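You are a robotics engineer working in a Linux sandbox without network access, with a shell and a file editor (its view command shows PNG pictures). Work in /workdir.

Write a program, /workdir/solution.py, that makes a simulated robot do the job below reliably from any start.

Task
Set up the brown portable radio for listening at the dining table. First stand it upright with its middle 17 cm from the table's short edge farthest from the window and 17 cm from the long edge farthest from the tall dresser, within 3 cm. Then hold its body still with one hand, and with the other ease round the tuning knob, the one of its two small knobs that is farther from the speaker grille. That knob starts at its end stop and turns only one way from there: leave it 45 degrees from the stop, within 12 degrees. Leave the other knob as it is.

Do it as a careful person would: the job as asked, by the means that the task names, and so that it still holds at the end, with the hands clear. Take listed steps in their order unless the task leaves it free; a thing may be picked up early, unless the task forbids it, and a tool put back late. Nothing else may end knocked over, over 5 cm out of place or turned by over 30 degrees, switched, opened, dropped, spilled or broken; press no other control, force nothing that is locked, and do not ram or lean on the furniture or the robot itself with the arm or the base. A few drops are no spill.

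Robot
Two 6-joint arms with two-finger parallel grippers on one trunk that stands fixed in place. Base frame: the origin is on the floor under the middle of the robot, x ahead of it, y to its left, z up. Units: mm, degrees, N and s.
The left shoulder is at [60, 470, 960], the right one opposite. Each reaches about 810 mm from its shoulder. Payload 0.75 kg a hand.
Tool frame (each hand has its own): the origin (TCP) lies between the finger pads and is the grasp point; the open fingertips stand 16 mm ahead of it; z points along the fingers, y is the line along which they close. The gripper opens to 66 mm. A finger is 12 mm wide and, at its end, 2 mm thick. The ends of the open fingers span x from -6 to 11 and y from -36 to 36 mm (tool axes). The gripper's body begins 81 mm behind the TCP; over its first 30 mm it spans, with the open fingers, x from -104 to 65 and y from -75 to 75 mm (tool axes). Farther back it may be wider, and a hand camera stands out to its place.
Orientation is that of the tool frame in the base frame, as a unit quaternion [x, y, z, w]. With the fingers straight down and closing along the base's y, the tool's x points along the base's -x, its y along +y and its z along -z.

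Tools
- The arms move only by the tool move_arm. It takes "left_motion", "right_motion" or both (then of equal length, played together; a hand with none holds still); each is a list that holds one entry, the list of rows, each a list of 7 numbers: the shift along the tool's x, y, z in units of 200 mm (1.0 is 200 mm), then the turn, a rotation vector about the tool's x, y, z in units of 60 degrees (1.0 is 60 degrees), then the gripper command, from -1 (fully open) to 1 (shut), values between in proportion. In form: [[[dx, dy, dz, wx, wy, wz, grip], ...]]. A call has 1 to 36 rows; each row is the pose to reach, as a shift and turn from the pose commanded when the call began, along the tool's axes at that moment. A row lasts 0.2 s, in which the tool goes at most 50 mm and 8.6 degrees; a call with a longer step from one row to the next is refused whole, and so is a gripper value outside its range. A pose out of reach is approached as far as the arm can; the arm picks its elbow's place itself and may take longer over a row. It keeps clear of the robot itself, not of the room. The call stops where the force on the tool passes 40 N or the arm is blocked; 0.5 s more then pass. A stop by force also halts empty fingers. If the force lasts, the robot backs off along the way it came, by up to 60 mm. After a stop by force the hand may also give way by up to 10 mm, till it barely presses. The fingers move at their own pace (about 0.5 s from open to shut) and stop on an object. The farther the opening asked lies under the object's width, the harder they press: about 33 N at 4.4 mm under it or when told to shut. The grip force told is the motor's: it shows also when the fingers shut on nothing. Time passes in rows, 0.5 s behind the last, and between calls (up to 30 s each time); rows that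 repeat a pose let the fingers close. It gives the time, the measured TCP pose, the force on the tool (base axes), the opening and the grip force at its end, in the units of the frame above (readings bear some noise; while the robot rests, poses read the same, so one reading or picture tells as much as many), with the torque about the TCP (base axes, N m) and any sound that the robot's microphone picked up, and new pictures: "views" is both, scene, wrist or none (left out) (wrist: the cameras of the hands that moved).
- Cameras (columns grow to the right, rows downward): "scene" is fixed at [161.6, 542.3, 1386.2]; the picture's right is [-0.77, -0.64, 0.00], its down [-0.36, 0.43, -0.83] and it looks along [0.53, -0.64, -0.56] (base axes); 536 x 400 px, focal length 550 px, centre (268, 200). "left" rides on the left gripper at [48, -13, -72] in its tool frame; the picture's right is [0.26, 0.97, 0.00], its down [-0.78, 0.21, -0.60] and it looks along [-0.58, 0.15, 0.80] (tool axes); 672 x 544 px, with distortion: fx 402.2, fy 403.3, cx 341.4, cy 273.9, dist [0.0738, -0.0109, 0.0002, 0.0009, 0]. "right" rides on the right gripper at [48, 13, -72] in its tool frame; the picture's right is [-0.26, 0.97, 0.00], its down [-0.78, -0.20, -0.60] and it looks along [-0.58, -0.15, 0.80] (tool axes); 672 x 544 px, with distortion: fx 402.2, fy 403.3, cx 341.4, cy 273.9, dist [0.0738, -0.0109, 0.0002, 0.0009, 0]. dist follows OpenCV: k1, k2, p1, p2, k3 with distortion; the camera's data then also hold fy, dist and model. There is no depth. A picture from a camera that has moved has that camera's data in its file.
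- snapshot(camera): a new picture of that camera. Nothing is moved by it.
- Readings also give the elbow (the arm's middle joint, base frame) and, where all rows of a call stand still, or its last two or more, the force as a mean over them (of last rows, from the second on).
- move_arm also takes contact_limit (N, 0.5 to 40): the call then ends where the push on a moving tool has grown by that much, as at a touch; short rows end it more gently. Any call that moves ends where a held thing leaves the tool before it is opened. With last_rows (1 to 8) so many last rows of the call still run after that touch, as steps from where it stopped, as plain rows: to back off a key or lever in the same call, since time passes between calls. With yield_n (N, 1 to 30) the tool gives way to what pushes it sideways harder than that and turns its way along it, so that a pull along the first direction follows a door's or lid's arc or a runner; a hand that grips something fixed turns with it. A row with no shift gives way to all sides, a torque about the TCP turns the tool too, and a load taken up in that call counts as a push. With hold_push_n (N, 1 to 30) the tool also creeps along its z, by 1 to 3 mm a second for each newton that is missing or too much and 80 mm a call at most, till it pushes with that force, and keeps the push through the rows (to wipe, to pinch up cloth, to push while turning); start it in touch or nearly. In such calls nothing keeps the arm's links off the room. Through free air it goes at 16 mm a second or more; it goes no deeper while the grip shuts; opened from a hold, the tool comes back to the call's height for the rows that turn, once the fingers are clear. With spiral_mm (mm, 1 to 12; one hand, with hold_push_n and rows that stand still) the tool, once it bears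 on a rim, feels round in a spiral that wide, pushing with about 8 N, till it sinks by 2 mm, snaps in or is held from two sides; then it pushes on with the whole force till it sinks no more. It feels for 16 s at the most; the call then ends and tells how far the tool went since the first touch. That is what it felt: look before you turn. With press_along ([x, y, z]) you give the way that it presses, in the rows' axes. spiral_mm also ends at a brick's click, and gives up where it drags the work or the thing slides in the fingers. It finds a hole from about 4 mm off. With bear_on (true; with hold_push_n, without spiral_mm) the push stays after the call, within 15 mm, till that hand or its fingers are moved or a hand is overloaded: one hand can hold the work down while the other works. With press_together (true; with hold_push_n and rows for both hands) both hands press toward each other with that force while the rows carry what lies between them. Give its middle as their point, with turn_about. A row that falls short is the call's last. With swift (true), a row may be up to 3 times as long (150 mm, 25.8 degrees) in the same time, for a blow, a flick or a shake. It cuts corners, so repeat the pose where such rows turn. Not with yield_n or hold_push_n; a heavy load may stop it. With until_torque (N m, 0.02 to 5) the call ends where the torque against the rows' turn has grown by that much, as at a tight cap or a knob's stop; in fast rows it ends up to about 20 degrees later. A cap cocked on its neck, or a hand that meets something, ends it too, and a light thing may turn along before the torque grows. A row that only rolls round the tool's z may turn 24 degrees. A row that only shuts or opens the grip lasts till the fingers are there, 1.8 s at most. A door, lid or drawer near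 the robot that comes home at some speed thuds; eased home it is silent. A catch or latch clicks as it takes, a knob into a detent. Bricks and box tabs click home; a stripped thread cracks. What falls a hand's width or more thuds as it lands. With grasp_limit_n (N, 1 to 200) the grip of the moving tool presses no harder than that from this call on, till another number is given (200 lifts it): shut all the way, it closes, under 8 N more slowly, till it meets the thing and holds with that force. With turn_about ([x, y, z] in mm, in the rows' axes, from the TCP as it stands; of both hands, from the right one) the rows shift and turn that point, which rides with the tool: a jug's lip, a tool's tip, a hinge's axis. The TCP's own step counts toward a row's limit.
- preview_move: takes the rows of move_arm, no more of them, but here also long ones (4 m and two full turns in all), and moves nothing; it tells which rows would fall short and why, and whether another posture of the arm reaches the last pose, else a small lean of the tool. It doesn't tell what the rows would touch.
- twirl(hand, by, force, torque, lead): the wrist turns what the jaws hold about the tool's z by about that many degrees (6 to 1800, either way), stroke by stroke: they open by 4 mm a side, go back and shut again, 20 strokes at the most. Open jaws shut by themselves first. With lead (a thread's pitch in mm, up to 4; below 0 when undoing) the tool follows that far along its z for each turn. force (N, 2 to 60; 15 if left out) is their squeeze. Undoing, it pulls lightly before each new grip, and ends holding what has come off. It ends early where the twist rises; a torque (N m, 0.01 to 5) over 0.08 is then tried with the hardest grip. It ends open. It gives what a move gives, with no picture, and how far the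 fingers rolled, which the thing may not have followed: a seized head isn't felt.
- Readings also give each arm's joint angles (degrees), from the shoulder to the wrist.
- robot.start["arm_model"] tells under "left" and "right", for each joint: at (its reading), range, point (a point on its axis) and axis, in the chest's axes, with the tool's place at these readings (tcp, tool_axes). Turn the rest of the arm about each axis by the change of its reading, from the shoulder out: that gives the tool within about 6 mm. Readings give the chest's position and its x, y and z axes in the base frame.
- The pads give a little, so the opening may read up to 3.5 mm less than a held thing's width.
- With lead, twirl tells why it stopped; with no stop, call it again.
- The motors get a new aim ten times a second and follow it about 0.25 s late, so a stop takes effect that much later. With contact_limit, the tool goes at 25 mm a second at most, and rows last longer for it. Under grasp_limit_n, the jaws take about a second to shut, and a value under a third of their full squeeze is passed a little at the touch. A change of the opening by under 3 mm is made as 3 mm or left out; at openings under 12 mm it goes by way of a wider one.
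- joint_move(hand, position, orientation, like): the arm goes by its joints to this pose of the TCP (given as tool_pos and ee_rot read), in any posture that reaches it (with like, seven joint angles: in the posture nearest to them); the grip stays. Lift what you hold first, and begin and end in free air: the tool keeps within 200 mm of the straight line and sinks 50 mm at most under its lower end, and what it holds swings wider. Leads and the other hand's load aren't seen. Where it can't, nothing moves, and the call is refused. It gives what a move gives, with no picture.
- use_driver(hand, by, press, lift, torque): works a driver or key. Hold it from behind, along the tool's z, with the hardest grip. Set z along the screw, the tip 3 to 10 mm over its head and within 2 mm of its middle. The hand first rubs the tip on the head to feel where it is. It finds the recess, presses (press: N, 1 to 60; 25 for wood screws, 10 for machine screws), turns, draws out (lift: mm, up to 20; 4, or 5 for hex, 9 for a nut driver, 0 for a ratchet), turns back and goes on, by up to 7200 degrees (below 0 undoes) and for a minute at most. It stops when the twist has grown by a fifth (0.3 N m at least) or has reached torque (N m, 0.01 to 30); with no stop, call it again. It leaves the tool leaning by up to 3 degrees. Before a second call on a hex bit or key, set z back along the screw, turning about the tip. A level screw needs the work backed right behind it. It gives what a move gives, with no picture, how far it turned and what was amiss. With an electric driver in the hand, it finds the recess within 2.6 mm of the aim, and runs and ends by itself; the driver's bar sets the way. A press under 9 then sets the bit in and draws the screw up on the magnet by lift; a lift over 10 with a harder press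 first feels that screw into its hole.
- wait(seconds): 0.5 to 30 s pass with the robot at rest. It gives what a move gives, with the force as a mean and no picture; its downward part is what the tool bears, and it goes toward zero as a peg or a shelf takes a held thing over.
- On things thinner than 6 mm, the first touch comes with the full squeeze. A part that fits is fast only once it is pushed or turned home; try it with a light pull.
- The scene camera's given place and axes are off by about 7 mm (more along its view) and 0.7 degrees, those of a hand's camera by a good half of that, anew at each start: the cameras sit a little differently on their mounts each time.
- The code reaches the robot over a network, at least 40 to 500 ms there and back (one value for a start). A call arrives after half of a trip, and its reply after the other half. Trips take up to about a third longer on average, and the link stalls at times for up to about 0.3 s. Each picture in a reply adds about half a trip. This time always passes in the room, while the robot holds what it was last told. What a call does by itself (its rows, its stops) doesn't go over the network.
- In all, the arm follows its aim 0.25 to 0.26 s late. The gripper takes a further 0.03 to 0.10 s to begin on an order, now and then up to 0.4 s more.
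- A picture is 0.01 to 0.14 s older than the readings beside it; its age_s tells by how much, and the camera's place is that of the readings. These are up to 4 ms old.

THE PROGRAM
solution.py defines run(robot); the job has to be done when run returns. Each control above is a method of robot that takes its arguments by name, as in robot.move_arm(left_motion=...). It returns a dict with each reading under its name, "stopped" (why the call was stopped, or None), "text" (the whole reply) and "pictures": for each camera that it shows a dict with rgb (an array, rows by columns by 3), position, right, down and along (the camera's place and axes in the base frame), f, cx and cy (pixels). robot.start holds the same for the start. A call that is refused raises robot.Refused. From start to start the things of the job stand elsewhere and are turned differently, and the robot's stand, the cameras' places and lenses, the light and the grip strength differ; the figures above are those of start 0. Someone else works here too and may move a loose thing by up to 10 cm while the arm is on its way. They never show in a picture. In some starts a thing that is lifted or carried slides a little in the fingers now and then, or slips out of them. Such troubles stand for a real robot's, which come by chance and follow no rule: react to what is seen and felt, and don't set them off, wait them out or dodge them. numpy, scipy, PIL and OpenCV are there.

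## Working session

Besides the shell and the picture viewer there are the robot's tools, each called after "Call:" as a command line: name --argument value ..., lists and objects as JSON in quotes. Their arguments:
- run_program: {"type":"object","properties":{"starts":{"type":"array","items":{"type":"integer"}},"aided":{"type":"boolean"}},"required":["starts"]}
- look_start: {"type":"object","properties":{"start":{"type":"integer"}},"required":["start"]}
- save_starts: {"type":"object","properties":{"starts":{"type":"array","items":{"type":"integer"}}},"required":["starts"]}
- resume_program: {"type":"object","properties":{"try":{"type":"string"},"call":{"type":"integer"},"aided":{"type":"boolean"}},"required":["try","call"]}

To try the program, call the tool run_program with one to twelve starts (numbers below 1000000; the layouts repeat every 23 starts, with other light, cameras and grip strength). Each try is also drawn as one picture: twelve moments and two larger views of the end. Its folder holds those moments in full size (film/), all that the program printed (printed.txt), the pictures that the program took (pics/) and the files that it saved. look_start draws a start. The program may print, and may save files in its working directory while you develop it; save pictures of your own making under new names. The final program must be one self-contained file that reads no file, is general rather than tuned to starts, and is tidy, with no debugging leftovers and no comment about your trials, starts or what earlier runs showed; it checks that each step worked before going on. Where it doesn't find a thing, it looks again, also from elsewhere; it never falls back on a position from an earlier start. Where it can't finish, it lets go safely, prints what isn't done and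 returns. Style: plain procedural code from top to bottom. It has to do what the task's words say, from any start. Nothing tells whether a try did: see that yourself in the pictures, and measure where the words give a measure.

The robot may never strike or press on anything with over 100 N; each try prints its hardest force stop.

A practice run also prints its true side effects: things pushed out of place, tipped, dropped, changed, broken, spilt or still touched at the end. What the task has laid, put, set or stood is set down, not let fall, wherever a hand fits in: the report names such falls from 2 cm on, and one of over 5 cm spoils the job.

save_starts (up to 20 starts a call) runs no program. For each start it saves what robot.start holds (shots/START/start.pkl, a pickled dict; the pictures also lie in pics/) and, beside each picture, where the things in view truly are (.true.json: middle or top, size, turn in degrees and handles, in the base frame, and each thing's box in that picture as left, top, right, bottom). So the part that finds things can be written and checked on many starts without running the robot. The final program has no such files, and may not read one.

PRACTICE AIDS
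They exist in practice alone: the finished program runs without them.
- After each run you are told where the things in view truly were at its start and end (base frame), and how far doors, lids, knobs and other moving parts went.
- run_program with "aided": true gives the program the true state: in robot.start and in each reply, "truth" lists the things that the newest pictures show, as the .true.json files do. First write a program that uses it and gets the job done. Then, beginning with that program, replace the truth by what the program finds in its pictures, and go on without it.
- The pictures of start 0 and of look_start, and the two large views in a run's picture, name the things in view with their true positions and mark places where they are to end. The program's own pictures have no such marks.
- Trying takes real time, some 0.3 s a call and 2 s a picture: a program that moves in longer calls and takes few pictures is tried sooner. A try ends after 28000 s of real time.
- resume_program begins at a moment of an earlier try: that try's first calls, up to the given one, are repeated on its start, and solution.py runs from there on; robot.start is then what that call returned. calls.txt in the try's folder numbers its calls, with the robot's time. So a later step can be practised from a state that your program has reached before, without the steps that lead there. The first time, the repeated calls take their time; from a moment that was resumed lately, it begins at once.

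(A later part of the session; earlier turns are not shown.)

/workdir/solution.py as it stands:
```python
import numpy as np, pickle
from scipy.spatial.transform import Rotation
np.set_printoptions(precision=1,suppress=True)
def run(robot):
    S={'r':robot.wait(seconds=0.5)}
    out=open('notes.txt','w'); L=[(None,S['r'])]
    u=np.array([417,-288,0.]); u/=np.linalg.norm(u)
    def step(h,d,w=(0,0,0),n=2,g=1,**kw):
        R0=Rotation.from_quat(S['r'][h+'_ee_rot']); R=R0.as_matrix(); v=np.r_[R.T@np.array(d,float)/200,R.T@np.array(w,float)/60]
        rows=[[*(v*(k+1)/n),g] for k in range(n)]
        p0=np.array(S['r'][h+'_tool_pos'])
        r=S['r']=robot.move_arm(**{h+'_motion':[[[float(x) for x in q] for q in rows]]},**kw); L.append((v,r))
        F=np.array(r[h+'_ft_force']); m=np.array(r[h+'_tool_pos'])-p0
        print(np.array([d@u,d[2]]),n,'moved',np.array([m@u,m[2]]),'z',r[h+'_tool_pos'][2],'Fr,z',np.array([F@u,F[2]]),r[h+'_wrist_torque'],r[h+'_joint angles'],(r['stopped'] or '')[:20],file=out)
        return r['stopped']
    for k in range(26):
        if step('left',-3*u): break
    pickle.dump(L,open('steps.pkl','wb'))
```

```bash
cd /workdir && ls -la . dev tmp && cat build.sh && cat dev/p0_head.py dev/p3_arm.py
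```

```text
.:
total 44
drwxr-xr-x  9 agent agent 4096 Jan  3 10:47 .
drwxr-xr-x 22 root  root  4096 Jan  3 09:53 ..
drwxr-xr-x  2 agent agent 4096 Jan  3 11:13 __pycache__
-rwxr-xr-x  1 agent agent  379 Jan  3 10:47 build.sh
drwxr-xr-x  2 agent agent 4096 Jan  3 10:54 dev
drwxr-xr-x  2 agent agent 4096 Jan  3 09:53 pics
drwxr-xr-x 16 agent agent 4096 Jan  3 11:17 runs
drwxr-xr-x 42 agent agent 4096 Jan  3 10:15 shots
-rw-r--r--  1 agent agent 1044 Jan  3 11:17 solution.py
drwxr-xr-x  3 agent agent 4096 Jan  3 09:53 start0
drwxr-xr-x  2 agent agent 4096 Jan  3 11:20 tmp

dev:
total 72
drwxr-xr-x 2 agent agent  4096 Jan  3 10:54 .
drwxr-xr-x 9 agent agent  4096 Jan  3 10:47 ..
-rw-r--r-- 1 agent agent  3044 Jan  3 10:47 dev.py
-rw-r--r-- 1 agent agent  1424 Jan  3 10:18 e1.py
-rw-r--r-- 1 agent agent  2243 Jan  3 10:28 e2.py
-rw-r--r-- 1 agent agent  2222 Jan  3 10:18 lib0.py
-rw-r--r-- 1 agent agent  3391 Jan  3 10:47 p0_head.py
-rw-r--r-- 1 agent agent 13904 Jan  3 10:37 p1_see.py
-rw-r--r-- 1 agent agent  4016 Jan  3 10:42 p2_table.py
-rw-r--r-- 1 agent agent  6170 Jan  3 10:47 p3_arm.py
-rw-r--r-- 1 agent agent  7060 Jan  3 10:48 p4_place.py
-rw-r--r-- 1 agent agent   293 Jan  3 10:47 p6_run.py
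-rw-r--r-- 1 agent agent  1068 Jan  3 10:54 x1.py

tmp:
total 16040
drwxr-xr-x 2 agent agent    4096 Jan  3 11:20 .
drwxr-xr-x 9 agent agent    4096 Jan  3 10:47 ..
-rw-r--r-- 1 agent agent    2154 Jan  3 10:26 M.pkl
-rw-r--r-- 1 agent agent 2480233 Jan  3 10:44 a.png
-rw-r--r-- 1 agent agent 1369263 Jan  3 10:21 b.png
-rw-r--r-- 1 agent agent    3289 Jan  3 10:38 cal.py
-rw-r--r-- 1 agent agent    1774 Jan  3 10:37 ev.py
-rw-r--r-- 1 agent agent    3929 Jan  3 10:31 fitf.py
-rw-r--r-- 1 agent agent    7582 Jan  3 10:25 fitm.py
-rw-r--r-- 1 agent agent     677 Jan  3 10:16 geo.py
-rw-r--r-- 1 agent agent    1127 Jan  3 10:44 kin.py
-rwxr-xr-x 1 agent agent     183 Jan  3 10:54 n.sh
-rw-r--r-- 1 agent agent     856 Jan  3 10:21 sheet.py
-rw-r--r-- 1 agent agent 3637241 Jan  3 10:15 sheet0.png
-rw-r--r-- 1 agent agent 3803532 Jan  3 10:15 sheet1.png
-rw-r--r-- 1 agent agent 3722596 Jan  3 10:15 sheet2.png
-rw-r--r-- 1 agent agent 1310824 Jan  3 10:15 sheet3.png
-rw-r--r-- 1 agent agent    1067 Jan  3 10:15 summ.py
-rw-r--r-- 1 agent agent     719 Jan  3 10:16 t1.py
-rw-r--r-- 1 agent agent    1069 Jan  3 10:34 t2.py
-rw-r--r-- 1 agent agent     586 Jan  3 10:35 t3.py
-rw-r--r-- 1 agent agent    1474 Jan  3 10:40 t4.py
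-rw-r--r-- 1 agent agent     900 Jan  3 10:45 t5.py
-rw-r--r-- 1 agent agent     933 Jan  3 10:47 t6.py
-rw-r--r-- 1 agent agent     915 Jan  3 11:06 t7.py
-rw-r--r-- 1 agent agent     718 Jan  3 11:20 t8.py
-rw-r--r-- 1 agent agent     643 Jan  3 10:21 zoom.py
#!/bin/bash
# build.sh [final]
cd /workdir
if [ "$1" = final ]; then
  for f in dev/p?_*.py; do cat $f; echo; done | grep -v '#DEV' | sed -e 's/Refused as why:/Refused:/' | python3 -c "import sys; print(sys.stdin.read().rstrip())" > solution.py
else
  for f in dev/p?_*.py dev/dev.py; do cat $f; echo; done > solution.py
fi
python3 -m py_compile solution.py && wc -l solution.py
"""Stand the radio near the table's corner, hold it, and turn its tuning knob by 45 degrees.

Lengths are in mm and angles in degrees. A pose is a 4 x 4 matrix. The radio's frame has its
origin on the table under its middle, x toward its back, y toward the grille's end and z up.
"""
import cv2
import numpy as np
from scipy.spatial.transform import Rotation

# The job.
FROM_EDGES = 170.0
KNOB_TURN = 45.0

# The room: the robot stands at the table's corner that is farthest from window and dresser.
TABLE_Z = 760.0
TABLE_RIM = 22.0  # how much of the top's side shows as wood from beyond the edge

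# The radio.
BODY_LOW, BODY_HIGH = np.array([-43.5, -130.0, 8.5]), np.array([43.5, 130.0, 155.7])
BODY_ROUNDING = 21.0
FRONT_X = -43.8
GRILLE = (-44.8, -18.3, 112.9, 27.2, 137.1)  # x, then from and to in y and in z
DISPLAY = (-43.2, -108.5, -41.9, 98.8, 131.0)
TUNING_KNOB, VOLUME_KNOB = np.array([-57.3, -98.7, 56.0]), np.array([-57.3, -51.7, 56.0])  # faces
KNOB_RADIUS, KNOB_FOOT_RADIUS = 13.1, 12.8
HANDLE_Z, HANDLE_RADIUS, HANDLE_HALF = 183.0, 5.0, 68.0  # its straight part

# The robot.
HANDS = ("left", "right")
SIDE = {"left": 1, "right": -1}
SHOULDER = {hand: np.array([60.0, 470.0 * side, 960.0]) for hand, side in SIDE.items()}
ARM_LENGTH, HAND_LENGTH = 606.0, 200.0  # shoulder to wrist, wrist to TCP
WIDE_OPEN = 66.0
# A finger's outline in tool axes, y counted outward from its pad: back, tip and inner edge.
FINGER = np.array([[14.2, 14.3, -14.0], [8.7, 1.8, 14.0], [8.7, 0.0, 14.0], [-1.1, 0.0, 14.0],
                   [-19.1, 5.1, -34.0]])

# How the work is done.
LOOKOUTS = ((170, 220, 1120, 35), (190, 130, 1160, 15), (230, 300, 1160, 60))  # x, y, z, turned in
FINAL_YAW = 20.0  # the front toward the right arm, which turns the knob
HANDLE_IN_FINGERS = np.array([3.0, 0.0, 2.0])
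HANDLE_OPENING = 36.0
LIFT = 20.0

X, Y, Z = np.eye(3)
FINGERS_DOWN = np.diag([-1.0, 1.0, -1.0])


class GiveUp(Exception):
    """The job cannot be carried on."""


# ---------------------------------------------------------------- geometry

def unit(v):
    return v / np.linalg.norm(v, axis=-1, keepdims=True)


def turn(axis, degrees):
    return Rotation.from_rotvec(np.multiply.outer(degrees, axis), degrees=True).as_matrix()


def pose(axes, place):
    place = np.asarray(place, float)
    result = np.zeros(np.broadcast_shapes(np.shape(axes)[:-2], place.shape[:-1]) + (4, 4))
    result[..., :3, :3], result[..., :3, 3], result[..., 3, 3] = axes, place, 1.0
    return result


def inverse(frame):
    return np.linalg.inv(frame)


def carry_points(frame, points):
    return points @ np.swapaxes(frame[..., :3, :3], -1, -2) + frame[..., None, :3, 3]


def rotation_vector(axes):
    return Rotation.from_matrix(axes).as_rotvec(degrees=True)


def bearing(v):
    return np.degrees(np.arctan2(v[1], v[0]))


def upright(place, yaw):
    """The pose of a thing that stands on the table."""
    return pose(turn(Z, yaw), [place[0], place[1], TABLE_Z])


def grid(*ranges):
    return np.stack(np.meshgrid(*ranges, indexing="ij"), -1).reshape(-1, len(ranges))


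def segment(start, end, count, margin=0.08):
    """Points along a straight line, and its direction at each."""
    start, end = np.array(start, float), np.array(end, float)
    points = start + np.linspace(margin, 1 - margin, count)[:, None] * (end - start)
    return points, np.tile(unit(end - start), (count, 1))


# ---------------------------------------------------------------- moving the arms

def new_rig(robot):
    """All that is known about the robot: its readings, grips, cameras and the hands' errors."""
    return {"robot": robot, "now": robot.start, "opening": dict.fromkeys(HANDS, WIDE_OPEN),
            "mounts": {}, "errors": dict.fromkeys(HANDS, (np.eye(3), np.zeros(3)))}


def read_pose(rig, hand):
    axes = Rotation.from_quat(rig["now"][hand + "_ee_rot"]).as_matrix()
    return pose(axes, rig["now"][hand + "_tool_pos"])


def wrist(tool):
    return tool[..., :3, 3] - HAND_LENGTH * tool[..., :3, 2]


def from_wrist(axes, place):
    return pose(axes, place + HAND_LENGTH * axes[:, 2])


def true_pose(rig, hand):
    """Where the hand is, by its reading and the error that its last look has shown."""
    (lean, offset), reading = rig["errors"][hand], read_pose(rig, hand)
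    return from_wrist(lean @ reading[:3, :3], wrist(reading) + offset)


def reading_for(rig, hand, tool):
    lean, offset = rig["errors"][hand]
    return from_wrist(lean.T @ tool[:3, :3], wrist(tool) - offset)


def shifted(frame, shift):
    return pose(frame[..., :3, :3], frame[..., :3, 3] + shift)


def between(start, end, share):
    swing = rotation_vector(end[:3, :3] @ start[:3, :3].T)
    return pose(turn(swing, share) @ start[:3, :3], start[:3, 3] + share * (end[:3, 3] - start[:3, 3]))


def apart(one, other):
    """The distance and the angle between two poses."""
    step = inverse(one) @ other
    return np.linalg.norm(step[:3, 3]), np.linalg.norm(rotation_vector(step[:3, :3]))


def play(rig, paths, **options):
    """Runs each hand through its list of poses; tells why the call was stopped, if it was.

    The rows count from where the hand has got to, so each call makes up for the last one's sag.
    """
    for hand, path in paths.items():
        steps = inverse(read_pose(rig, hand)) @ np.array([reading_for(rig, hand, p) for p in path])
        grip = np.full(len(steps), 1 - 2 * rig["opening"][hand] / WIDE_OPEN)
        rows = np.c_[steps[:, :3, 3] / 200, rotation_vector(steps[:, :3, :3]) / 60, grip]
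        options[hand + "_motion"] = [rows.round(5).tolist()]
    rig["now"] = rig["robot"].move_arm(**options)
    dev_move(rig, paths)  #DEV
    return rig["now"]["stopped"]


def glide(rig, goals, pace=1.0, **options):
    """Moves the hands straight to their goals, with a soft start and end."""
    starts = {hand: true_pose(rig, hand) for hand in goals}
    rows = max(np.max(np.divide(apart(starts[hand], goals[hand]), (32, 5.5))) for hand in goals)
    shares = np.linspace(0, 1, int(np.clip(np.ceil(rows / pace), 2, 36)) + 1)[1:]
    shares -= np.sin(2 * np.pi * shares) / (4 * np.pi)
    paths = {hand: [between(starts[hand], goals[hand], s) for s in shares] for hand in goals}
    return play(rig, paths, **options)


def reach(rig, goals, pace=1.0, within=10.0, tries=4):
    """Glides to the goals and makes up for friction; tells whether the hands got there."""
    for _ in range(tries):
        if glide(rig, goals, pace):
            return False
        if all(apart(true_pose(rig, hand), goal)[0] < within for hand, goal in goals.items()):
            return True
    return all(apart(true_pose(rig, hand), goal)[0] < within + 5 for hand, goal in goals.items())


def set_opening(rig, hand, opening, **options):
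    rig["opening"][hand] = opening
    play(rig, {hand: [true_pose(rig, hand)] * 2}, **options)
    return rig["now"][hand + "_finger_gap"]


def swing_to(rig, hand, tool, like):
    """Goes by the joints, which can turn the wrist over; tells whether that was possible."""
    reading = reading_for(rig, hand, tool)
    orientation = Rotation.from_matrix(reading[:3, :3]).as_quat()
    try:
        rig["now"] = rig["robot"].joint_move(hand=hand, position=reading[:3, 3].tolist(),
                                             orientation=orientation.tolist(), like=like)
    except rig["robot"].Refused as why:
        dev("refused", why)  #DEV
        return False
    dev_move(rig, {hand: [tool]})  #DEV
    return not rig["now"]["stopped"]


# ---------------------------------------------------------------- looking

def take_view(rig, camera, far=False):
    """A new picture. Far views with open fingers also serve to find the camera's true mount."""
    view = make_view(rig["robot"].snapshot(camera=camera)["pictures"][camera])
    if camera in HANDS:
        tool, gap = read_pose(rig, camera), rig["now"][camera + "_finger_gap"]
        view["mount"] = learn_mount(rig, camera, view, inverse(tool) @ view["camera"],
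                                    far and gap > WIDE_OPEN - 1)
        view["camera"] = true_pose(rig, camera) @ view["mount"]
        hide_fingers(view, view["mount"], gap)
    return view


def learn_mount(rig, hand, view, nominal, usable):
    known = rig["mounts"].setdefault(hand, {"mount": nominal, "quality": 0.0, "cues": []})
    if usable and (len(known["cues"]) < 2 or known["quality"] < 0.93):
        known["cues"].append(view["cues"])
        mount, quality = fit_mount(view, np.mean(known["cues"], 0), nominal)
        if quality > known["quality"] - 0.05:
            known.update(mount=mount, quality=quality)
        dev("mount", hand, len(known["cues"]), quality, mount[:3, 3] - nominal[:3, 3])  #DEV
    return known["mount"]


def place_hand(rig, hand, view, fit, radio):
    """Learns how far the hand is from its reading, from where its camera sees the radio."""
    tool, reading = radio @ fit["camera"] @ inverse(view["mount"]), read_pose(rig, hand)
    rig["errors"][hand] = tool[:3, :3] @ reading[:3, :3].T, wrist(tool) - wrist(reading)


def sight_radio(rig, hand, radio, far=False):
    """Sets the hand right by the radio. Gives its view and fit, or None if the radio has gone."""
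    view = take_view(rig, hand, far)
    fit = refind_radio(view, radio)
    before = true_pose(rig, hand)
    jump = apart(before, radio @ fit["camera"] @ inverse(view["mount"]))
    dev_fit("sight", hand, view, fit, radio, jump)  #DEV
    if not fit["sure"] or jump[0] > 35 or jump[1] > 9:
        return None
    place_hand(rig, hand, view, fit, radio)
    return view, fit
```

```bash
cd /workdir && cat dev/p4_place.py dev/p6_run.py dev/dev.py
```

```text
# ---------------------------------------------------------------- surveying the table

def look_round(rig):
    """Finds the radio and where it is to stand, from one pair of lookouts after the other."""
    for ahead, aside, height, inward in LOOKOUTS:
        goals = {hand: pose(turn(Z, -inward * side) @ FINGERS_DOWN, [ahead, aside * side, height])
                 for hand, side in SIDE.items()}
        rig["errors"] = dict.fromkeys(HANDS, (np.eye(3), np.zeros(3)))
        rig["opening"] = dict.fromkeys(HANDS, WIDE_OPEN)
        glide(rig, goals)
        views = {camera: take_view(rig, camera, far=True) for camera in ("scene",) + HANDS}
        fits = {camera: search_radio(view, 1.0 if camera == "scene" else 3.5)
                for camera, view in views.items()}
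        for camera in fits: dev_fit("search", camera, views[camera], fits[camera], np.eye(4))  #DEV
        fits = {camera: fit for camera, fit in fits.items() if fit["sure"]}
        if not any(hand in fits for hand in HANDS):
            continue
        found = [(level(fit["radio"]), 8 if camera == "scene" else 1) for camera, fit in fits.items()]
        yaw = np.average([bearing(r[:3, 0]) for r, _ in found], weights=[w for _, w in found])
        radio = upright(np.mean([r[:3, 3] for r, _ in found], 0), yaw)
        if any(apart(r, radio)[0] > 45 for r, _ in found):
            continue
        corner = find_corner([(views[c], radio @ fit["camera"]) for c, fit in fits.items()], radio)
        if corner is None:
            continue
        for hand in HANDS:
            if hand in fits:
                place_hand(rig, hand, views[hand], fits[hand], radio)
        rig["watchers"] = {camera: radio @ fit["camera"] for camera, fit in fits.items()}
        goal = upright(carry_points(corner, np.array([[FROM_EDGES, FROM_EDGES, 0]]))[0], FINAL_YAW)
        dev("survey", radio[:2, 3], yaw, "goal", goal[:2, 3], "corner yaw", bearing(corner[:3, 0]), "off", radio[:2, 3] - goal[:2, 3])  #DEV
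        return radio, goal
    raise GiveUp("the radio and the table's corner were not both found")


def watch(rig, busy, radio):
    """The radio's pose as a camera that has stood still sees it, or None if none sees it."""
    for camera in sorted(set(rig["watchers"]) - {busy}):
        view = take_view(rig, camera)
        view["camera"] = rig["watchers"][camera]
        fit = refind_radio(view, radio)
        dev_fit("watch", camera, view, fit, radio)  #DEV
        if fit["sure"]:
            return fit["radio"]
    return None


# ---------------------------------------------------------------- carrying the radio

def handle_grip(hand, forward, sideways):
    """The tool's pose on the middle of the handle, leaning in from the front and from the side."""
    side = SIDE[hand]
    axes = turn(Y, -forward) @ turn(X, -sideways * side) @ turn(Z, -90 * side) @ FINGERS_DOWN
    return pose(axes, HANDLE_Z * Z - axes @ HANDLE_IN_FINGERS)


def strain(hand, tool):
    """How awkward a pose is: the arm near full stretch, or the hand in line with the forearm."""
    arm = wrist(tool) - SHOULDER[hand]
    length = np.linalg.norm(arm)
    pitch = np.degrees(np.arcsin(arm[2] / length) - np.arccos(min(length / ARM_LENGTH, 1)))
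    under_forearm = turn(Z, bearing(arm)) @ turn(Y, -pitch) @ -Z
    bend = np.degrees(np.arcsin(under_forearm @ tool[:3, 2]))
    return max(length - 535, 0) ** 2 / 30 + max(25 - bend, 0) ** 2 / 6


def plan_carry(radio, goal):
    """The hand, its grip and how far toward the goal it can take the radio."""
    plans = []
    for hand in HANDS:
        for forward, sideways in grid(np.arange(0, 71, 5), np.arange(0, 31, 10)):
            grip = handle_grip(hand, forward, sideways)
            strains = [strain(hand, between(radio, goal, share) @ grip) for share in np.linspace(0, 1, 5)]
            for steps in (2, 3, 4):
                cost = forward + sideways / 3 + max(strains[:steps + 1]) + (steps < 4) * (90 - 10 * steps)
                plans.append((cost, hand, forward, sideways, steps / 4))
    cost, hand, forward, sideways, share = min(plans)
    dev("plan", min(plans)[0], hand, forward, sideways, share)  #DEV
    if cost > 260:
        raise GiveUp("the radio's handle is out of reach")
    return hand, handle_grip(hand, forward, sideways), between(radio, goal, share)


def looking_pose(rig, hand, axes, eye, target, ray):
    """The tool's pose, turned least from axes, with its camera at eye and target along ray."""
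    mount = rig["mounts"][hand]["mount"]
    now, wanted = axes @ mount[:3, :3] @ unit(ray), unit(target - eye)
    axes = turn(unit(np.cross(now, wanted)), np.degrees(np.arccos(now @ wanted))) @ axes
    return pose(axes, eye - axes @ mount[:3, 3])


def come_over_handle(rig, hand, radio, grip):
    """Takes a close look at the radio and hovers over the grip; False if the radio has moved."""
    eye = np.array([-190, 130 * SIDE[hand], 340])
    looking = looking_pose(rig, hand, grip[:3, :3], eye, np.array([-43, -10, 100]), np.array([0, -0.25, 1]))
    if not reach(rig, {hand: radio @ looking}, within=25) or not sight_radio(rig, hand, radio, far=True):
        return False
    rig["opening"][hand] = HANDLE_OPENING
    hover = radio @ grip @ pose(np.eye(3), -45 * Z)
    if not reach(rig, {hand: shifted(hover, 25 * Z)}, within=25) or not reach(rig, {hand: hover}, 0.5, 3):
        return False
    seen = watch(rig, hand, radio)
    return seen is not None and apart(level(seen), radio)[0] < 12


def leave_handle(rig, hand):
    set_opening(rig, hand, HANDLE_OPENING)
    clear = true_pose(rig, hand) @ pose(np.eye(3), -60 * Z)
    glide(rig, {hand: clear}, 0.4)
    dev_look(rig, "scene")  #DEV
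    glide(rig, {hand: shifted(clear, [-40, 0, 50])})


def carry_radio(rig, radio, goal):
    """Takes the radio by its handle, low over the table, toward the goal."""
    hand, grip, end = plan_carry(radio, goal)
    if not come_over_handle(rig, hand, radio, grip):
        return
    reach(rig, {hand: radio @ grip}, 0.25, 3, 3)
    dev_look(rig, hand); watch(rig, hand, radio)  #DEV
    gap = set_opening(rig, hand, 0.0)
    dev_look(rig, hand); watch(rig, hand, radio)  #DEV
    if gap > 4:
        legs = int(apart(radio, end)[0] // 50) + 1
        reach(rig, {hand: shifted(radio @ grip, LIFT * Z)}, 0.25, 4)
        watch(rig, hand, shifted(radio, LIFT * Z))  #DEV
        for share in np.linspace(0, 1, legs + 1)[1:]:
            glide(rig, {hand: shifted(between(radio, end, share) @ grip, LIFT * Z)}, 0.3)
        watch(rig, hand, shifted(end, LIFT * Z))  #DEV
        for _ in range(3):
            glide(rig, {hand: shifted(end @ grip, -4 * Z)}, 0.15)
            watch(rig, hand, end)  #DEV
    leave_handle(rig, hand)


def place_radio(rig):
    """Stands the radio at its place and gives its pose there."""
    for attempt in range(3):
        radio, goal = look_round(rig)
        distance, angle = apart(radio, goal)
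        if distance < 14 and angle < 12:
            return radio
        carry_radio(rig, radio, goal)
    raise GiveUp("the radio did not get to its place")

def run(robot):
    rig = new_rig(robot)
    for hand in HANDS:
        take_view(rig, hand, far=True)
    starts = {hand: true_pose(rig, hand) for hand in HANDS}
    glide(rig, {hand: shifted(tool, [-60, 0, 1100 - tool[2, 3]]) for hand, tool in starts.items()})
    radio = place_radio(rig)

# ---- development only
import pickle, sys
DEV = {"log": [], "text": open("notes.txt", "w"), "truth": {}, "calls": 0, "t": 0}
np.set_printoptions(precision=1, suppress=True, linewidth=250)


def dev(*things):
    out = [("%.2f" % t if isinstance(t, (float, np.floating)) else str(np.array(t, float)) if isinstance(t, tuple) else str(t)) for t in things]
    print("[%d %.1f]" % (DEV["calls"], DEV["t"]), *out, file=DEV["text"], flush=True)


def dev_move(rig, paths):
    r = rig["now"]
    names = [f.f_code.co_name for f in (sys._getframe(k) for k in range(2, 5))]
    for hand, path in paths.items():
        tool = true_pose(rig, hand)
        dev(" ", "<".join(names), hand, "n=%d" % len(path), "at", tool[:3, 3], "err", tool[:3, 3] - path[-1][:3, 3],
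            rotation_vector(tool[:3, :3] @ path[-1][:3, :3].T), "F", r[hand + "_ft_force"], "T", r[hand + "_wrist_torque"], "gap", r[hand + "_finger_gap"], r[hand + "_finger_force"],
            "q", np.delete(r[hand + "_joint angles"], 2).round().astype(int).tolist(), r["stopped"] or "",
            [l for l in r["text"].split("\n") if not l.startswith(("t:", "left_", "right_", "chest", "left joints", "right joints"))] or "")


def dev_fit(tag, cam, view, fit, radio, *more):
    seen = inverse(radio) @ fit["radio"]
    dev(tag, cam, "sure" if fit["sure"] else "UNSURE", fit["front"], fit["front_share"], fit["share"], "seen off", carry_points(seen, 90 * Z[None])[0] - 90 * Z, rotation_vector(seen[:3, :3]), *more)
    if DEV["log"]:
        DEV["log"][-1].update(fit={k: v for k, v in fit.items()}, mount=view.get("mount"), tag=tag, radio=radio, camera=view["camera"])


class Logged:
    def __init__(self, robot):
        self.robot, self.Refused, self.start = robot, robot.Refused, robot.start
        self.now = robot.start
        self.keep(robot.start, "start")

    def keep(self, r, name):
        DEV["t"] = r.get("t", DEV["t"])
        if "left_tool_pos" in r:
            self.now = r
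        for t in r.get("truth") or []:
            DEV["truth"][t["name"]] = t
        if r.get("truth") and r.get("pictures"):
            T = {t["name"]: t for t in r["truth"]}
            if "radio" in T:
                dev("   truth", T["radio"]["centre"], T["radio"]["yaw"] + 90, T["radio"]["tilt"], T["radio"]["foot_top_z"][0], [T[k]["now"] for k in ("radio tuning knob", "radio volume knob") if k in T])
        if r.get("pictures"):
            DEV["log"].append(dict(tag=name, call=DEV["calls"], r={k: v for k, v in self.now.items() if k != "pictures"}, pictures=r["pictures"], truth=dict(DEV["truth"])))
        return r

    def __getattr__(self, name):
        def call(**kw):
            DEV["calls"] += 1
            return self.keep(getattr(self.robot, name)(**kw), name)
        return call


def dev_look(rig, *cams):
    for cam in cams:
        rig["robot"].snapshot(camera=cam)
        DEV["log"][-1]["tag"] = "dev"


plain_run = run


def run(robot):
    try:
        plain_run(Logged(robot))
    finally:
        pickle.dump(DEV["log"], open("log.pkl", "wb"))
```

```bash
cd /workdir && cat dev/p1_see.py dev/p2_table.py
```

```text
# ---------------------------------------------------------------- pictures

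def make_view(picture):
    """An undistorted picture with its camera's pose and the cues that the searches use."""
    lens = np.array([[picture["f"], 0, picture["cx"] - 0.5],
                     [0, picture.get("fy", picture["f"]), picture["cy"] - 0.5], [0, 0, 1]])
    distortion = np.array(picture.get("dist", np.zeros(5)), float)
    rgb = np.ascontiguousarray(picture["rgb"][..., :3]).astype(np.float32)
    free = cv2.undistort(np.ones(rgb.shape[:2], np.float32), lens, distortion) > 0.99
    free = cv2.erode(free.astype(np.uint8), np.ones((7, 7), np.uint8), borderValue=0)
    rgb = cv2.GaussianBlur(cv2.undistort(rgb, lens, distortion), (0, 0), 0.7)
    brown = (rgb[..., 0] - rgb[..., 2]) / (rgb.sum(2) + 30)
    light = np.log(rgb + 15)
    axes = Rotation.from_matrix(np.array([picture[k] for k in ("right", "down", "along")]).T)
    return {"lens": lens, "camera": pose(axes.as_matrix(), picture["position"]), "free": free,
            "brown": brown, "light": light, "wood": light[..., 0] + 2 * brown,
            "cues": np.dstack([3 * brown, light])}


def project(view, camera, points):
    """Pixels of points, for one camera pose or many, given in the points' frame."""
    local = (points - camera[..., None, :3, 3]) @ camera[..., :3, :3]
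    flat = local[..., :2] / np.maximum(local[..., 2:], 1.0)
    flat[local[..., 2] < 5] = -9.0
    return flat * np.diag(view["lens"])[:2] + view["lens"][:2, 2]


def sample(image, pixels):
    """The picture's values between its pixels; zero outside it."""
    flat = pixels.reshape(-1, pixels.shape[-2], 2).astype(np.float32)
    parts = [cv2.remap(image, flat[i:i + 30000], None, cv2.INTER_LINEAR)
             for i in range(0, len(flat), 30000)]
    return np.concatenate(parts).reshape(pixels.shape[:-1] + image.shape[2:])


def edge_normals(view, camera, points, along, outward):
    pixels = project(view, camera, points)
    tangent = project(view, camera, points + 0.1 * along) - pixels
    normal = unit(tangent[:, ::-1] * [-1, 1] + 1e-9)
    side = ((project(view, camera, points + 0.1 * outward) - pixels) * normal).sum(1)
    return pixels, normal * np.where(side < 0, -1, 1)[:, None]


def steps_across(image, pixels, normal, reach):
    """How much the picture rises across each point of an outline, at offsets up to reach."""
    offsets = np.arange(-np.ceil(reach) - 1.5, np.ceil(reach) + 1.6, 0.5)
    lines = pixels[:, None] + offsets[:, None] * normal[:, None]
    beside = 1.5 * (normal[:, ::-1] * [-1, 1])[:, None]
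    profile = sum(sample(image, lines + k * beside) for k in (-1, 0, 1)) / 3
    return offsets[2:-2], profile[:, 4:] - profile[:, :-4]


def strongest(offsets, steps, reach):
    """Offset and height of the best step on each line; near ones are preferred."""
    best = np.clip(np.argmax(steps * np.exp(-0.5 * (offsets / reach) ** 2), 1), 1, len(offsets) - 2)
    before, peak, after = (steps[np.arange(len(best)), best + k] for k in (-1, 0, 1))
    fine = np.clip(0.5 * (before - after) / np.minimum(before - 2 * peak + after, -1e-6), -1, 1)
    return offsets[best] + 0.5 * fine, peak


def improve_camera(view, camera, expected, spread, points, normal, miss, weight):
    """One least-squares step that brings an outline onto its edges.

    spread tells how far the camera may be turned (3) and shifted (3) from the expected pose.
    """
    rays = points - camera[:3, 3]
    local = rays @ camera[:3, :3]
    pull = normal * np.diag(view["lens"])[:2] / np.maximum(local[:, 2:], 1.0)
    pull = np.c_[pull, -(pull * local[:, :2]).sum(1) / np.maximum(local[:, 2], 1.0)]
    pull = pull @ camera[:3, :3].T
    slope = -np.c_[np.radians(np.cross(rays, pull)), pull]
    away = np.r_[rotation_vector(camera[:3, :3] @ expected[:3, :3].T), camera[:3, 3] - expected[:3, 3]]
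    stiffness = 1 / np.square(spread)
    step = np.linalg.solve(slope.T * weight @ slope + np.diag(stiffness),
                           slope.T @ (weight * miss) - stiffness * away)
    turned = Rotation.from_rotvec(step[:3], degrees=True).as_matrix() @ camera[:3, :3]
    return pose(turned, camera[:3, 3] + step[3:])


# ---------------------------------------------------------------- the fingers in a hand's picture

def finger_corners(side, gap):
    return (FINGER + [0, gap / 2, 0]) * [1, side, 1]


def finger_outline(gap):
    parts = []
    for side in (1, -1):
        corners = finger_corners(side, gap)
        for a, b, count, out in ((1, 0, 14, (1, side, 0)), (2, 3, 8, (0, -side, 1)),
                                 (3, 4, 16, (-1, -side, 0))):
            parts.append((*segment(corners[a], corners[b], count), np.tile(out, (count, 1))))
    return [np.vstack(part) for part in zip(*parts)]


def fit_mount(view, cues, nominal):
    """Where the camera sits on its hand, from where the grey fingers show in its mean picture."""
    points, along, outward = finger_outline(WIDE_OPEN)
    _, normal = edge_normals(view, nominal, points, along, outward)
    shifts = grid(np.arange(-11, 11.1), np.arange(-11, 11.1), np.arange(-18, 18.1, 2))
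    shifts = shifts @ nominal[:3, :3].T
    pixels = project(view, pose(nominal[:3, :3], nominal[:3, 3] + shifts), points)
    brown = cv2.GaussianBlur(cues[..., 0], (0, 0), 1.5)
    contrast = sample(brown, pixels + 4 * normal) - sample(brown, pixels - 4 * normal)
    mount = pose(nominal[:3, :3], nominal[:3, 3] + shifts[np.argmax(np.tanh(contrast / 0.2).sum(1))])
    for reach in (6, 4, 3, 3):
        pixels, normal = edge_normals(view, mount, points, along, outward)
        offsets, steps = steps_across(cues, pixels, normal, reach)
        miss, height = strongest(offsets, np.linalg.norm(steps, axis=2), reach)
        weight = np.minimum(height / 0.3, 1) / (1 + (3 * miss / reach) ** 2) ** 2 / 4
        mount = improve_camera(view, mount, nominal, [0.25] * 3 + [4] * 3, points, normal, miss, weight)
    return mount, np.mean((height > 0.1) & (np.abs(miss) < 2))


def hide_fingers(view, mount, gap):
    hidden = np.zeros_like(view["free"])
    for side in (1, -1):
        back, tip, corner, heel, inner = project(view, mount, finger_corners(side, gap))
        shape = [tip + 900 * unit(back - tip), tip, corner, heel, heel + 900 * unit(inner - heel)]
        cv2.fillPoly(hidden, [np.array(shape).astype(np.int32)], 1)
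    view["free"][cv2.dilate(hidden, np.ones((11, 11), np.uint8)) > 0] = 0


# ---------------------------------------------------------------- finding the radio

def rims(centres, along, radius, eye):
    """The two lines where a round bar ends as seen from eye: points, directions and normals."""
    toward = eye - centres
    toward -= (toward * along).sum(1, keepdims=True) * along
    near = np.minimum(radius / np.linalg.norm(toward, axis=1, keepdims=True), 1)
    across = np.cross(along, unit(toward)) * np.sqrt(1 - near ** 2)
    normal = np.vstack([near * unit(toward) + across, near * unit(toward) - across])
    return np.tile(centres, (2, 1)) + radius * normal, np.tile(along, (2, 1)), normal


def radio_outline(eye):
    """The radio's edges that show from eye: points, directions, outward sides, and whether
    each parts something grey from the brown front."""
    parts = []

    def add(points, along, outward, on_front, shows):
        outward = np.broadcast_to(outward, points.shape)
        parts.append((points[shows], along[shows], outward[shows], np.full(shows.sum(), on_front)))

    def facing(points):
        return -unit(eye - points)[:, 0]

    for (x, y0, y1, z0, z1), count in ((GRILLE, 14), (DISPLAY, 8)):
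        for a, b, out in (((y0, z0), (y1, z0), -Z), ((y0, z1), (y1, z1), Z),
                          ((y0, z0), (y0, z1), -Y), ((y1, z0), (y1, z1), Y)):
            points, along = segment((x, *a), (x, *b), count)
            points[(eye - points) @ out > 0, 0] = FRONT_X
            add(points, along, out, True, facing(points) > 0.15)
    spokes = turn(X, np.arange(0, 360, 18)) @ Y
    for knob in (TUNING_KNOB, VOLUME_KNOB):
        foot = np.array([FRONT_X, *knob[1:]]) + KNOB_FOOT_RADIUS * spokes
        foot_shows = ((eye - foot) * spokes).sum(1, keepdims=True) > 0
        points = np.where(foot_shows, foot, knob + KNOB_RADIUS * spokes)
        add(points, np.cross(X, spokes), spokes, True, facing(points) > 0.15)
    low, high = BODY_LOW + BODY_ROUNDING, BODY_HIGH - BODY_ROUNDING
    for axis, count in ((0, 5), (1, 18), (2, 10)):
        for signs in ((-1, -1), (-1, 1), (1, -1), (1, 1)):
            signs = np.insert(signs, axis, 0)
            ends = np.where(signs > 0, high, low), np.where(signs < 0, low, high)
            points, along, normal = rims(*segment(*ends, count, 0.03), BODY_ROUNDING, eye)
            add(points, along, normal, False, (normal * signs >= 0).all(1))
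    bar = segment((0, -HANDLE_HALF, HANDLE_Z), (0, HANDLE_HALF, HANDLE_Z), 14, 0.02)
    points, along, normal = rims(*bar, HANDLE_RADIUS, eye)
    add(points, along, normal, False, (normal[:, 2] > 0) & (eye[2] > BODY_HIGH[2]))
    return [np.concatenate(part) for part in zip(*parts)]


def follow_outline(view, camera, expected, spread, reaches):
    """Refines a camera pose in the radio's frame; also counts the edges that agree with it."""
    for reach in reaches:
        points, along, outward, on_front = radio_outline(camera[:3, 3])
        pixels, normal = edge_normals(view, camera, points, along, outward)
        shows = sample(view["free"], pixels) > 0
        offsets, steps = steps_across(view["cues"], pixels, normal, reach)
        steps = np.where(on_front[:, None], 1.5 * steps[..., 0] + 0.2 * steps[..., 1],
                         0.6 * np.linalg.norm(steps, axis=2))
        miss, height = strongest(offsets, steps, reach)
        found = shows & (height > 0.06)
        weight = found * np.minimum(height / 0.2, 1) * np.where(on_front, 1, 0.5)
        weight *= 1 / (1 + (2.5 * miss / reach) ** 2) ** 2 / max(1.5, reach / 3) ** 2
        camera = improve_camera(view, camera, expected, spread, points, normal, miss, weight)
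    agrees = found & (np.abs(miss) < 1.5)
    return {"camera": camera, "front": (agrees & on_front).sum(), "edges": agrees.sum(),
            "front_share": (agrees & on_front).sum() / max((shows & on_front).sum(), 1),
            "share": agrees.sum() / max(shows.sum(), 1)}


def front_likeness(view, cameras):
    """For many camera poses, how well the picture shows grey grille and knobs on a brown front."""
    grey = [grid([-44], np.linspace(-8, 103, 6), np.linspace(38, 127, 5))]
    grey += [knob + 6 * grid([1], [-1, 0, 1], [-1, 0, 1]) for knob in (TUNING_KNOB, VOLUME_KNOB)]
    brown = [grid([-43], [-29], np.linspace(30, 135, 10)), grid([-43], np.linspace(-112, -40, 9), [85]),
             grid([-43], [-75], [40, 56, 70]), grid([-41], [-120, 122], np.linspace(30, 135, 7)),
             grid([-41], np.linspace(-105, 105, 9), [20, 146])]
    points = np.vstack(grey + brown)
    label = np.where(np.arange(len(points)) < len(np.vstack(grey)), -1.0, 1.0)
    soft = np.clip(cv2.GaussianBlur(view["brown"], (0, 0), 1.5), 0.03, 0.33)
    scores = []
    for batch in np.array_split(cameras, len(cameras) // 4000 + 1):
        pixels = project(view, batch, points)
        shows = sample(view["free"], pixels).astype(np.float32)
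        count = shows.sum(1, keepdims=True) + 1e-6
        seen, wanted = (shows * (v - (shows * v).sum(1, keepdims=True) / count)
                        for v in (sample(soft, pixels), label))
        match = (seen * wanted).sum(1) / np.sqrt(((seen ** 2).sum(1) + 0.1) * ((wanted ** 2).sum(1) + 1))
        ahead = unit(batch[:, :3, 3] - [-43, 0, 80])[:, 0] < -0.15
        scores.append(match * (count[:, 0] / len(points)) ** 0.3 * ahead)
    return np.concatenate(scores)


def best_of(view, cameras, tilt_spread, tries):
    """Refines the likeliest of the camera poses; gives the radio's pose as this camera sees it."""
    scores = front_likeness(view, cameras)
    marks = project(view, cameras, np.array([TUNING_KNOB, [-44, 110, 135], [-44, -18, 28]]))
    best = None
    for _ in range(tries):
        pick = np.argmax(scores)
        size = view["lens"][0, 0] / np.linalg.norm(cameras[pick, :3, 3] - [-43, 0, 80])
        scores[np.linalg.norm(marks - marks[pick], axis=2).max(1) < 12 * size] = -1
        level = view["camera"].copy()
        level[:3, :3] = turn(Z, bearing(cameras[pick, :3, 0]) - bearing(level[:3, 0])) @ level[:3, :3]
        level[:3, 3] = *cameras[pick, :2, 3], view["camera"][2, 3] - TABLE_Z
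        fit = follow_outline(view, cameras[pick], level, [tilt_spread] * 2 + [30, 300, 300, 12],
                             np.maximum(size * np.array([12, 12, 9, 6, 4, 3, 2, 0, 0]), 2.5))
        if best is None or fit["front"] * fit["front_share"] > best["front"] * best["front_share"]:
            best = fit
        if best["front"] >= 70 and best["front_share"] > 0.85:
            break
    best["radio"] = view["camera"] @ inverse(best["camera"])
    best["sure"] = best["front"] >= 45 and best["front_share"] > 0.65
    return best


def search_radio(view, tilt_spread):
    """Looks for the radio all over the near part of the table."""
    places = grid(np.arange(280, 800, 10), np.arange(-330, 420, 10), np.arange(-72, 73, 12))
    radios = pose(turn(Z, places[:, 2]), np.c_[places[:, :2], np.full(len(places), TABLE_Z)])
    return best_of(view, inverse(radios) @ view["camera"], tilt_spread, 10)


def refind_radio(view, radio):
    """Looks for the radio about where it was, allowing for the hand's unknown lean."""
    camera = inverse(radio) @ view["camera"]
    changes = grid(np.arange(-9, 9.1), np.arange(-9, 9.1), [-6, -3, 0, 3, 6], [-0.08, 0, 0.08])
    leans = Rotation.from_rotvec(changes[:, :3], degrees=True).as_matrix()
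    places = camera[:3, 3] + changes[:, 3:] * (camera[:3, 3] - [-43, -30, 80])
    return best_of(view, pose(camera[:3, :3] @ leans, places), 3.5, 6)


# ---------------------------------------------------------------- finding the table's corner

def table_top(view, camera, radio, points):
    """How much like wood the picture is at points of the table's plane, and whether they show."""
    shows = view["free"].copy()
    box = carry_points(radio, grid([-65, 50], [-137, 137], [0, HANDLE_Z + 10]))
    hull = cv2.convexHull(project(view, camera, box).clip(-5000, 5000).astype(np.int32))
    cv2.fillConvexPoly(shows, hull, 0)
    pixels = project(view, camera, points.reshape(-1, 3)).reshape(points.shape[:-1] + (2,))
    return sample(view["wood"], pixels), sample(shows, pixels).astype(np.float32)


def corner_search(sights, radio):
    """The corner that best parts wood from floor. Its x and y axes run along the table's edges."""
    cell = 5.0
    ticks = np.arange(-560, 400, cell)
    plane = np.c_[grid(ticks, ticks), np.zeros(len(ticks) ** 2)]
    best = (-np.inf, None)
    for yaw in np.arange(-75, -14, 2.5):
        frame = upright(radio[:3, 3], yaw)
        points = carry_points(frame, plane).reshape(len(ticks), len(ticks), 3)
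        edges = np.zeros((2,) + points.shape[:2])
        for view, camera in sights:
            wood, shows = table_top(view, camera, radio, points)
            for k, (w, s) in enumerate(((wood, shows), (wood.T, shows.T))):
                inside, outside = (np.median([np.roll(w, -n * way, 1) for n in (1, 2, 3, 5, 7)], 0)
                                   for way in (1, -1))
                step = np.tanh((inside - outside) / 0.5) * s * np.roll(s, 5, 1) * np.roll(s, -5, 1)
                total = np.cumsum(step[::-1], 0)[::-1]
                total[:-90] -= total[90:]
                total[15:] -= np.maximum(np.cumsum(step, 0)[15:] - np.cumsum(step, 0)[:-15], 0)
                edges[k] += total.T if k else total
        score = np.sqrt(np.maximum(edges, 0)).sum(0) * (ticks[:, None] < -20) * (ticks < -20)
        i, j = np.unravel_index(np.argmax(score), score.shape)
        if score[i, j] > best[0]:
            best = (score[i, j], upright(points[i, j], yaw))
    return best[1]


def find_corner(sights, radio):
    """The table's near corner from (view, camera pose) pairs, or None if an edge is not clear."""
    corner = corner_search(sights, radio)
    lengths = np.arange(15, 450, 8.0)
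    for reach in (16, 10, 6):
        offsets = np.arange(-reach - 8, reach + 8.1)
        slopes, misses, weights, counts = [], [], [], np.zeros(2)
        for view, camera in sights:
            for k, (along, inward) in enumerate(((X, Y), (Y, X))):
                eye = (inverse(corner) @ camera)[:3, 3]
                rim = max(-eye @ inward, 0) * TABLE_RIM / (eye[2] + TABLE_RIM)
                lines = lengths[:, None, None] * along + (offsets[:, None] - rim) * inward
                wood, shows = table_top(view, camera, radio, carry_points(corner, lines))
                wood = cv2.blur(wood, (1, 3))
                sums = cv2.blur(wood, (7, 1))
                steps = sums[:, 12:-4] - sums[:, 4:-12]
                miss, height = strongest(offsets[8:-8], steps, reach)
                good = (shows.min(1) > 0) & (height > 0.12)
                counts[k] += np.sum(good & (np.abs(miss) < 5))
                slopes.append(np.c_[np.tile(inward[:2], (len(lengths), 1)), lengths * (1 - 2 * k)])
                misses.append(miss)
                weights.append(good * np.minimum(height / 0.5, 1) / (1 + (miss / reach) ** 2)
                               / (1 + (rim / 4) ** 2))
        slope, miss, weight = (np.concatenate(part) for part in (slopes, misses, weights))
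        step = np.linalg.solve(slope.T * weight @ slope + np.diag([1, 1, 1e4]), slope.T @ (weight * miss))
        corner = corner @ pose(turn(Z, np.degrees(step[2])), [step[0], step[1], 0])
    return corner if counts.min() >= 15 else None


def level(radio):
    """The nearest pose in which the radio stands upright on the table."""
    return upright(carry_points(radio, 90 * Z[None])[0], bearing(radio[:3, 1]) - 90)
```

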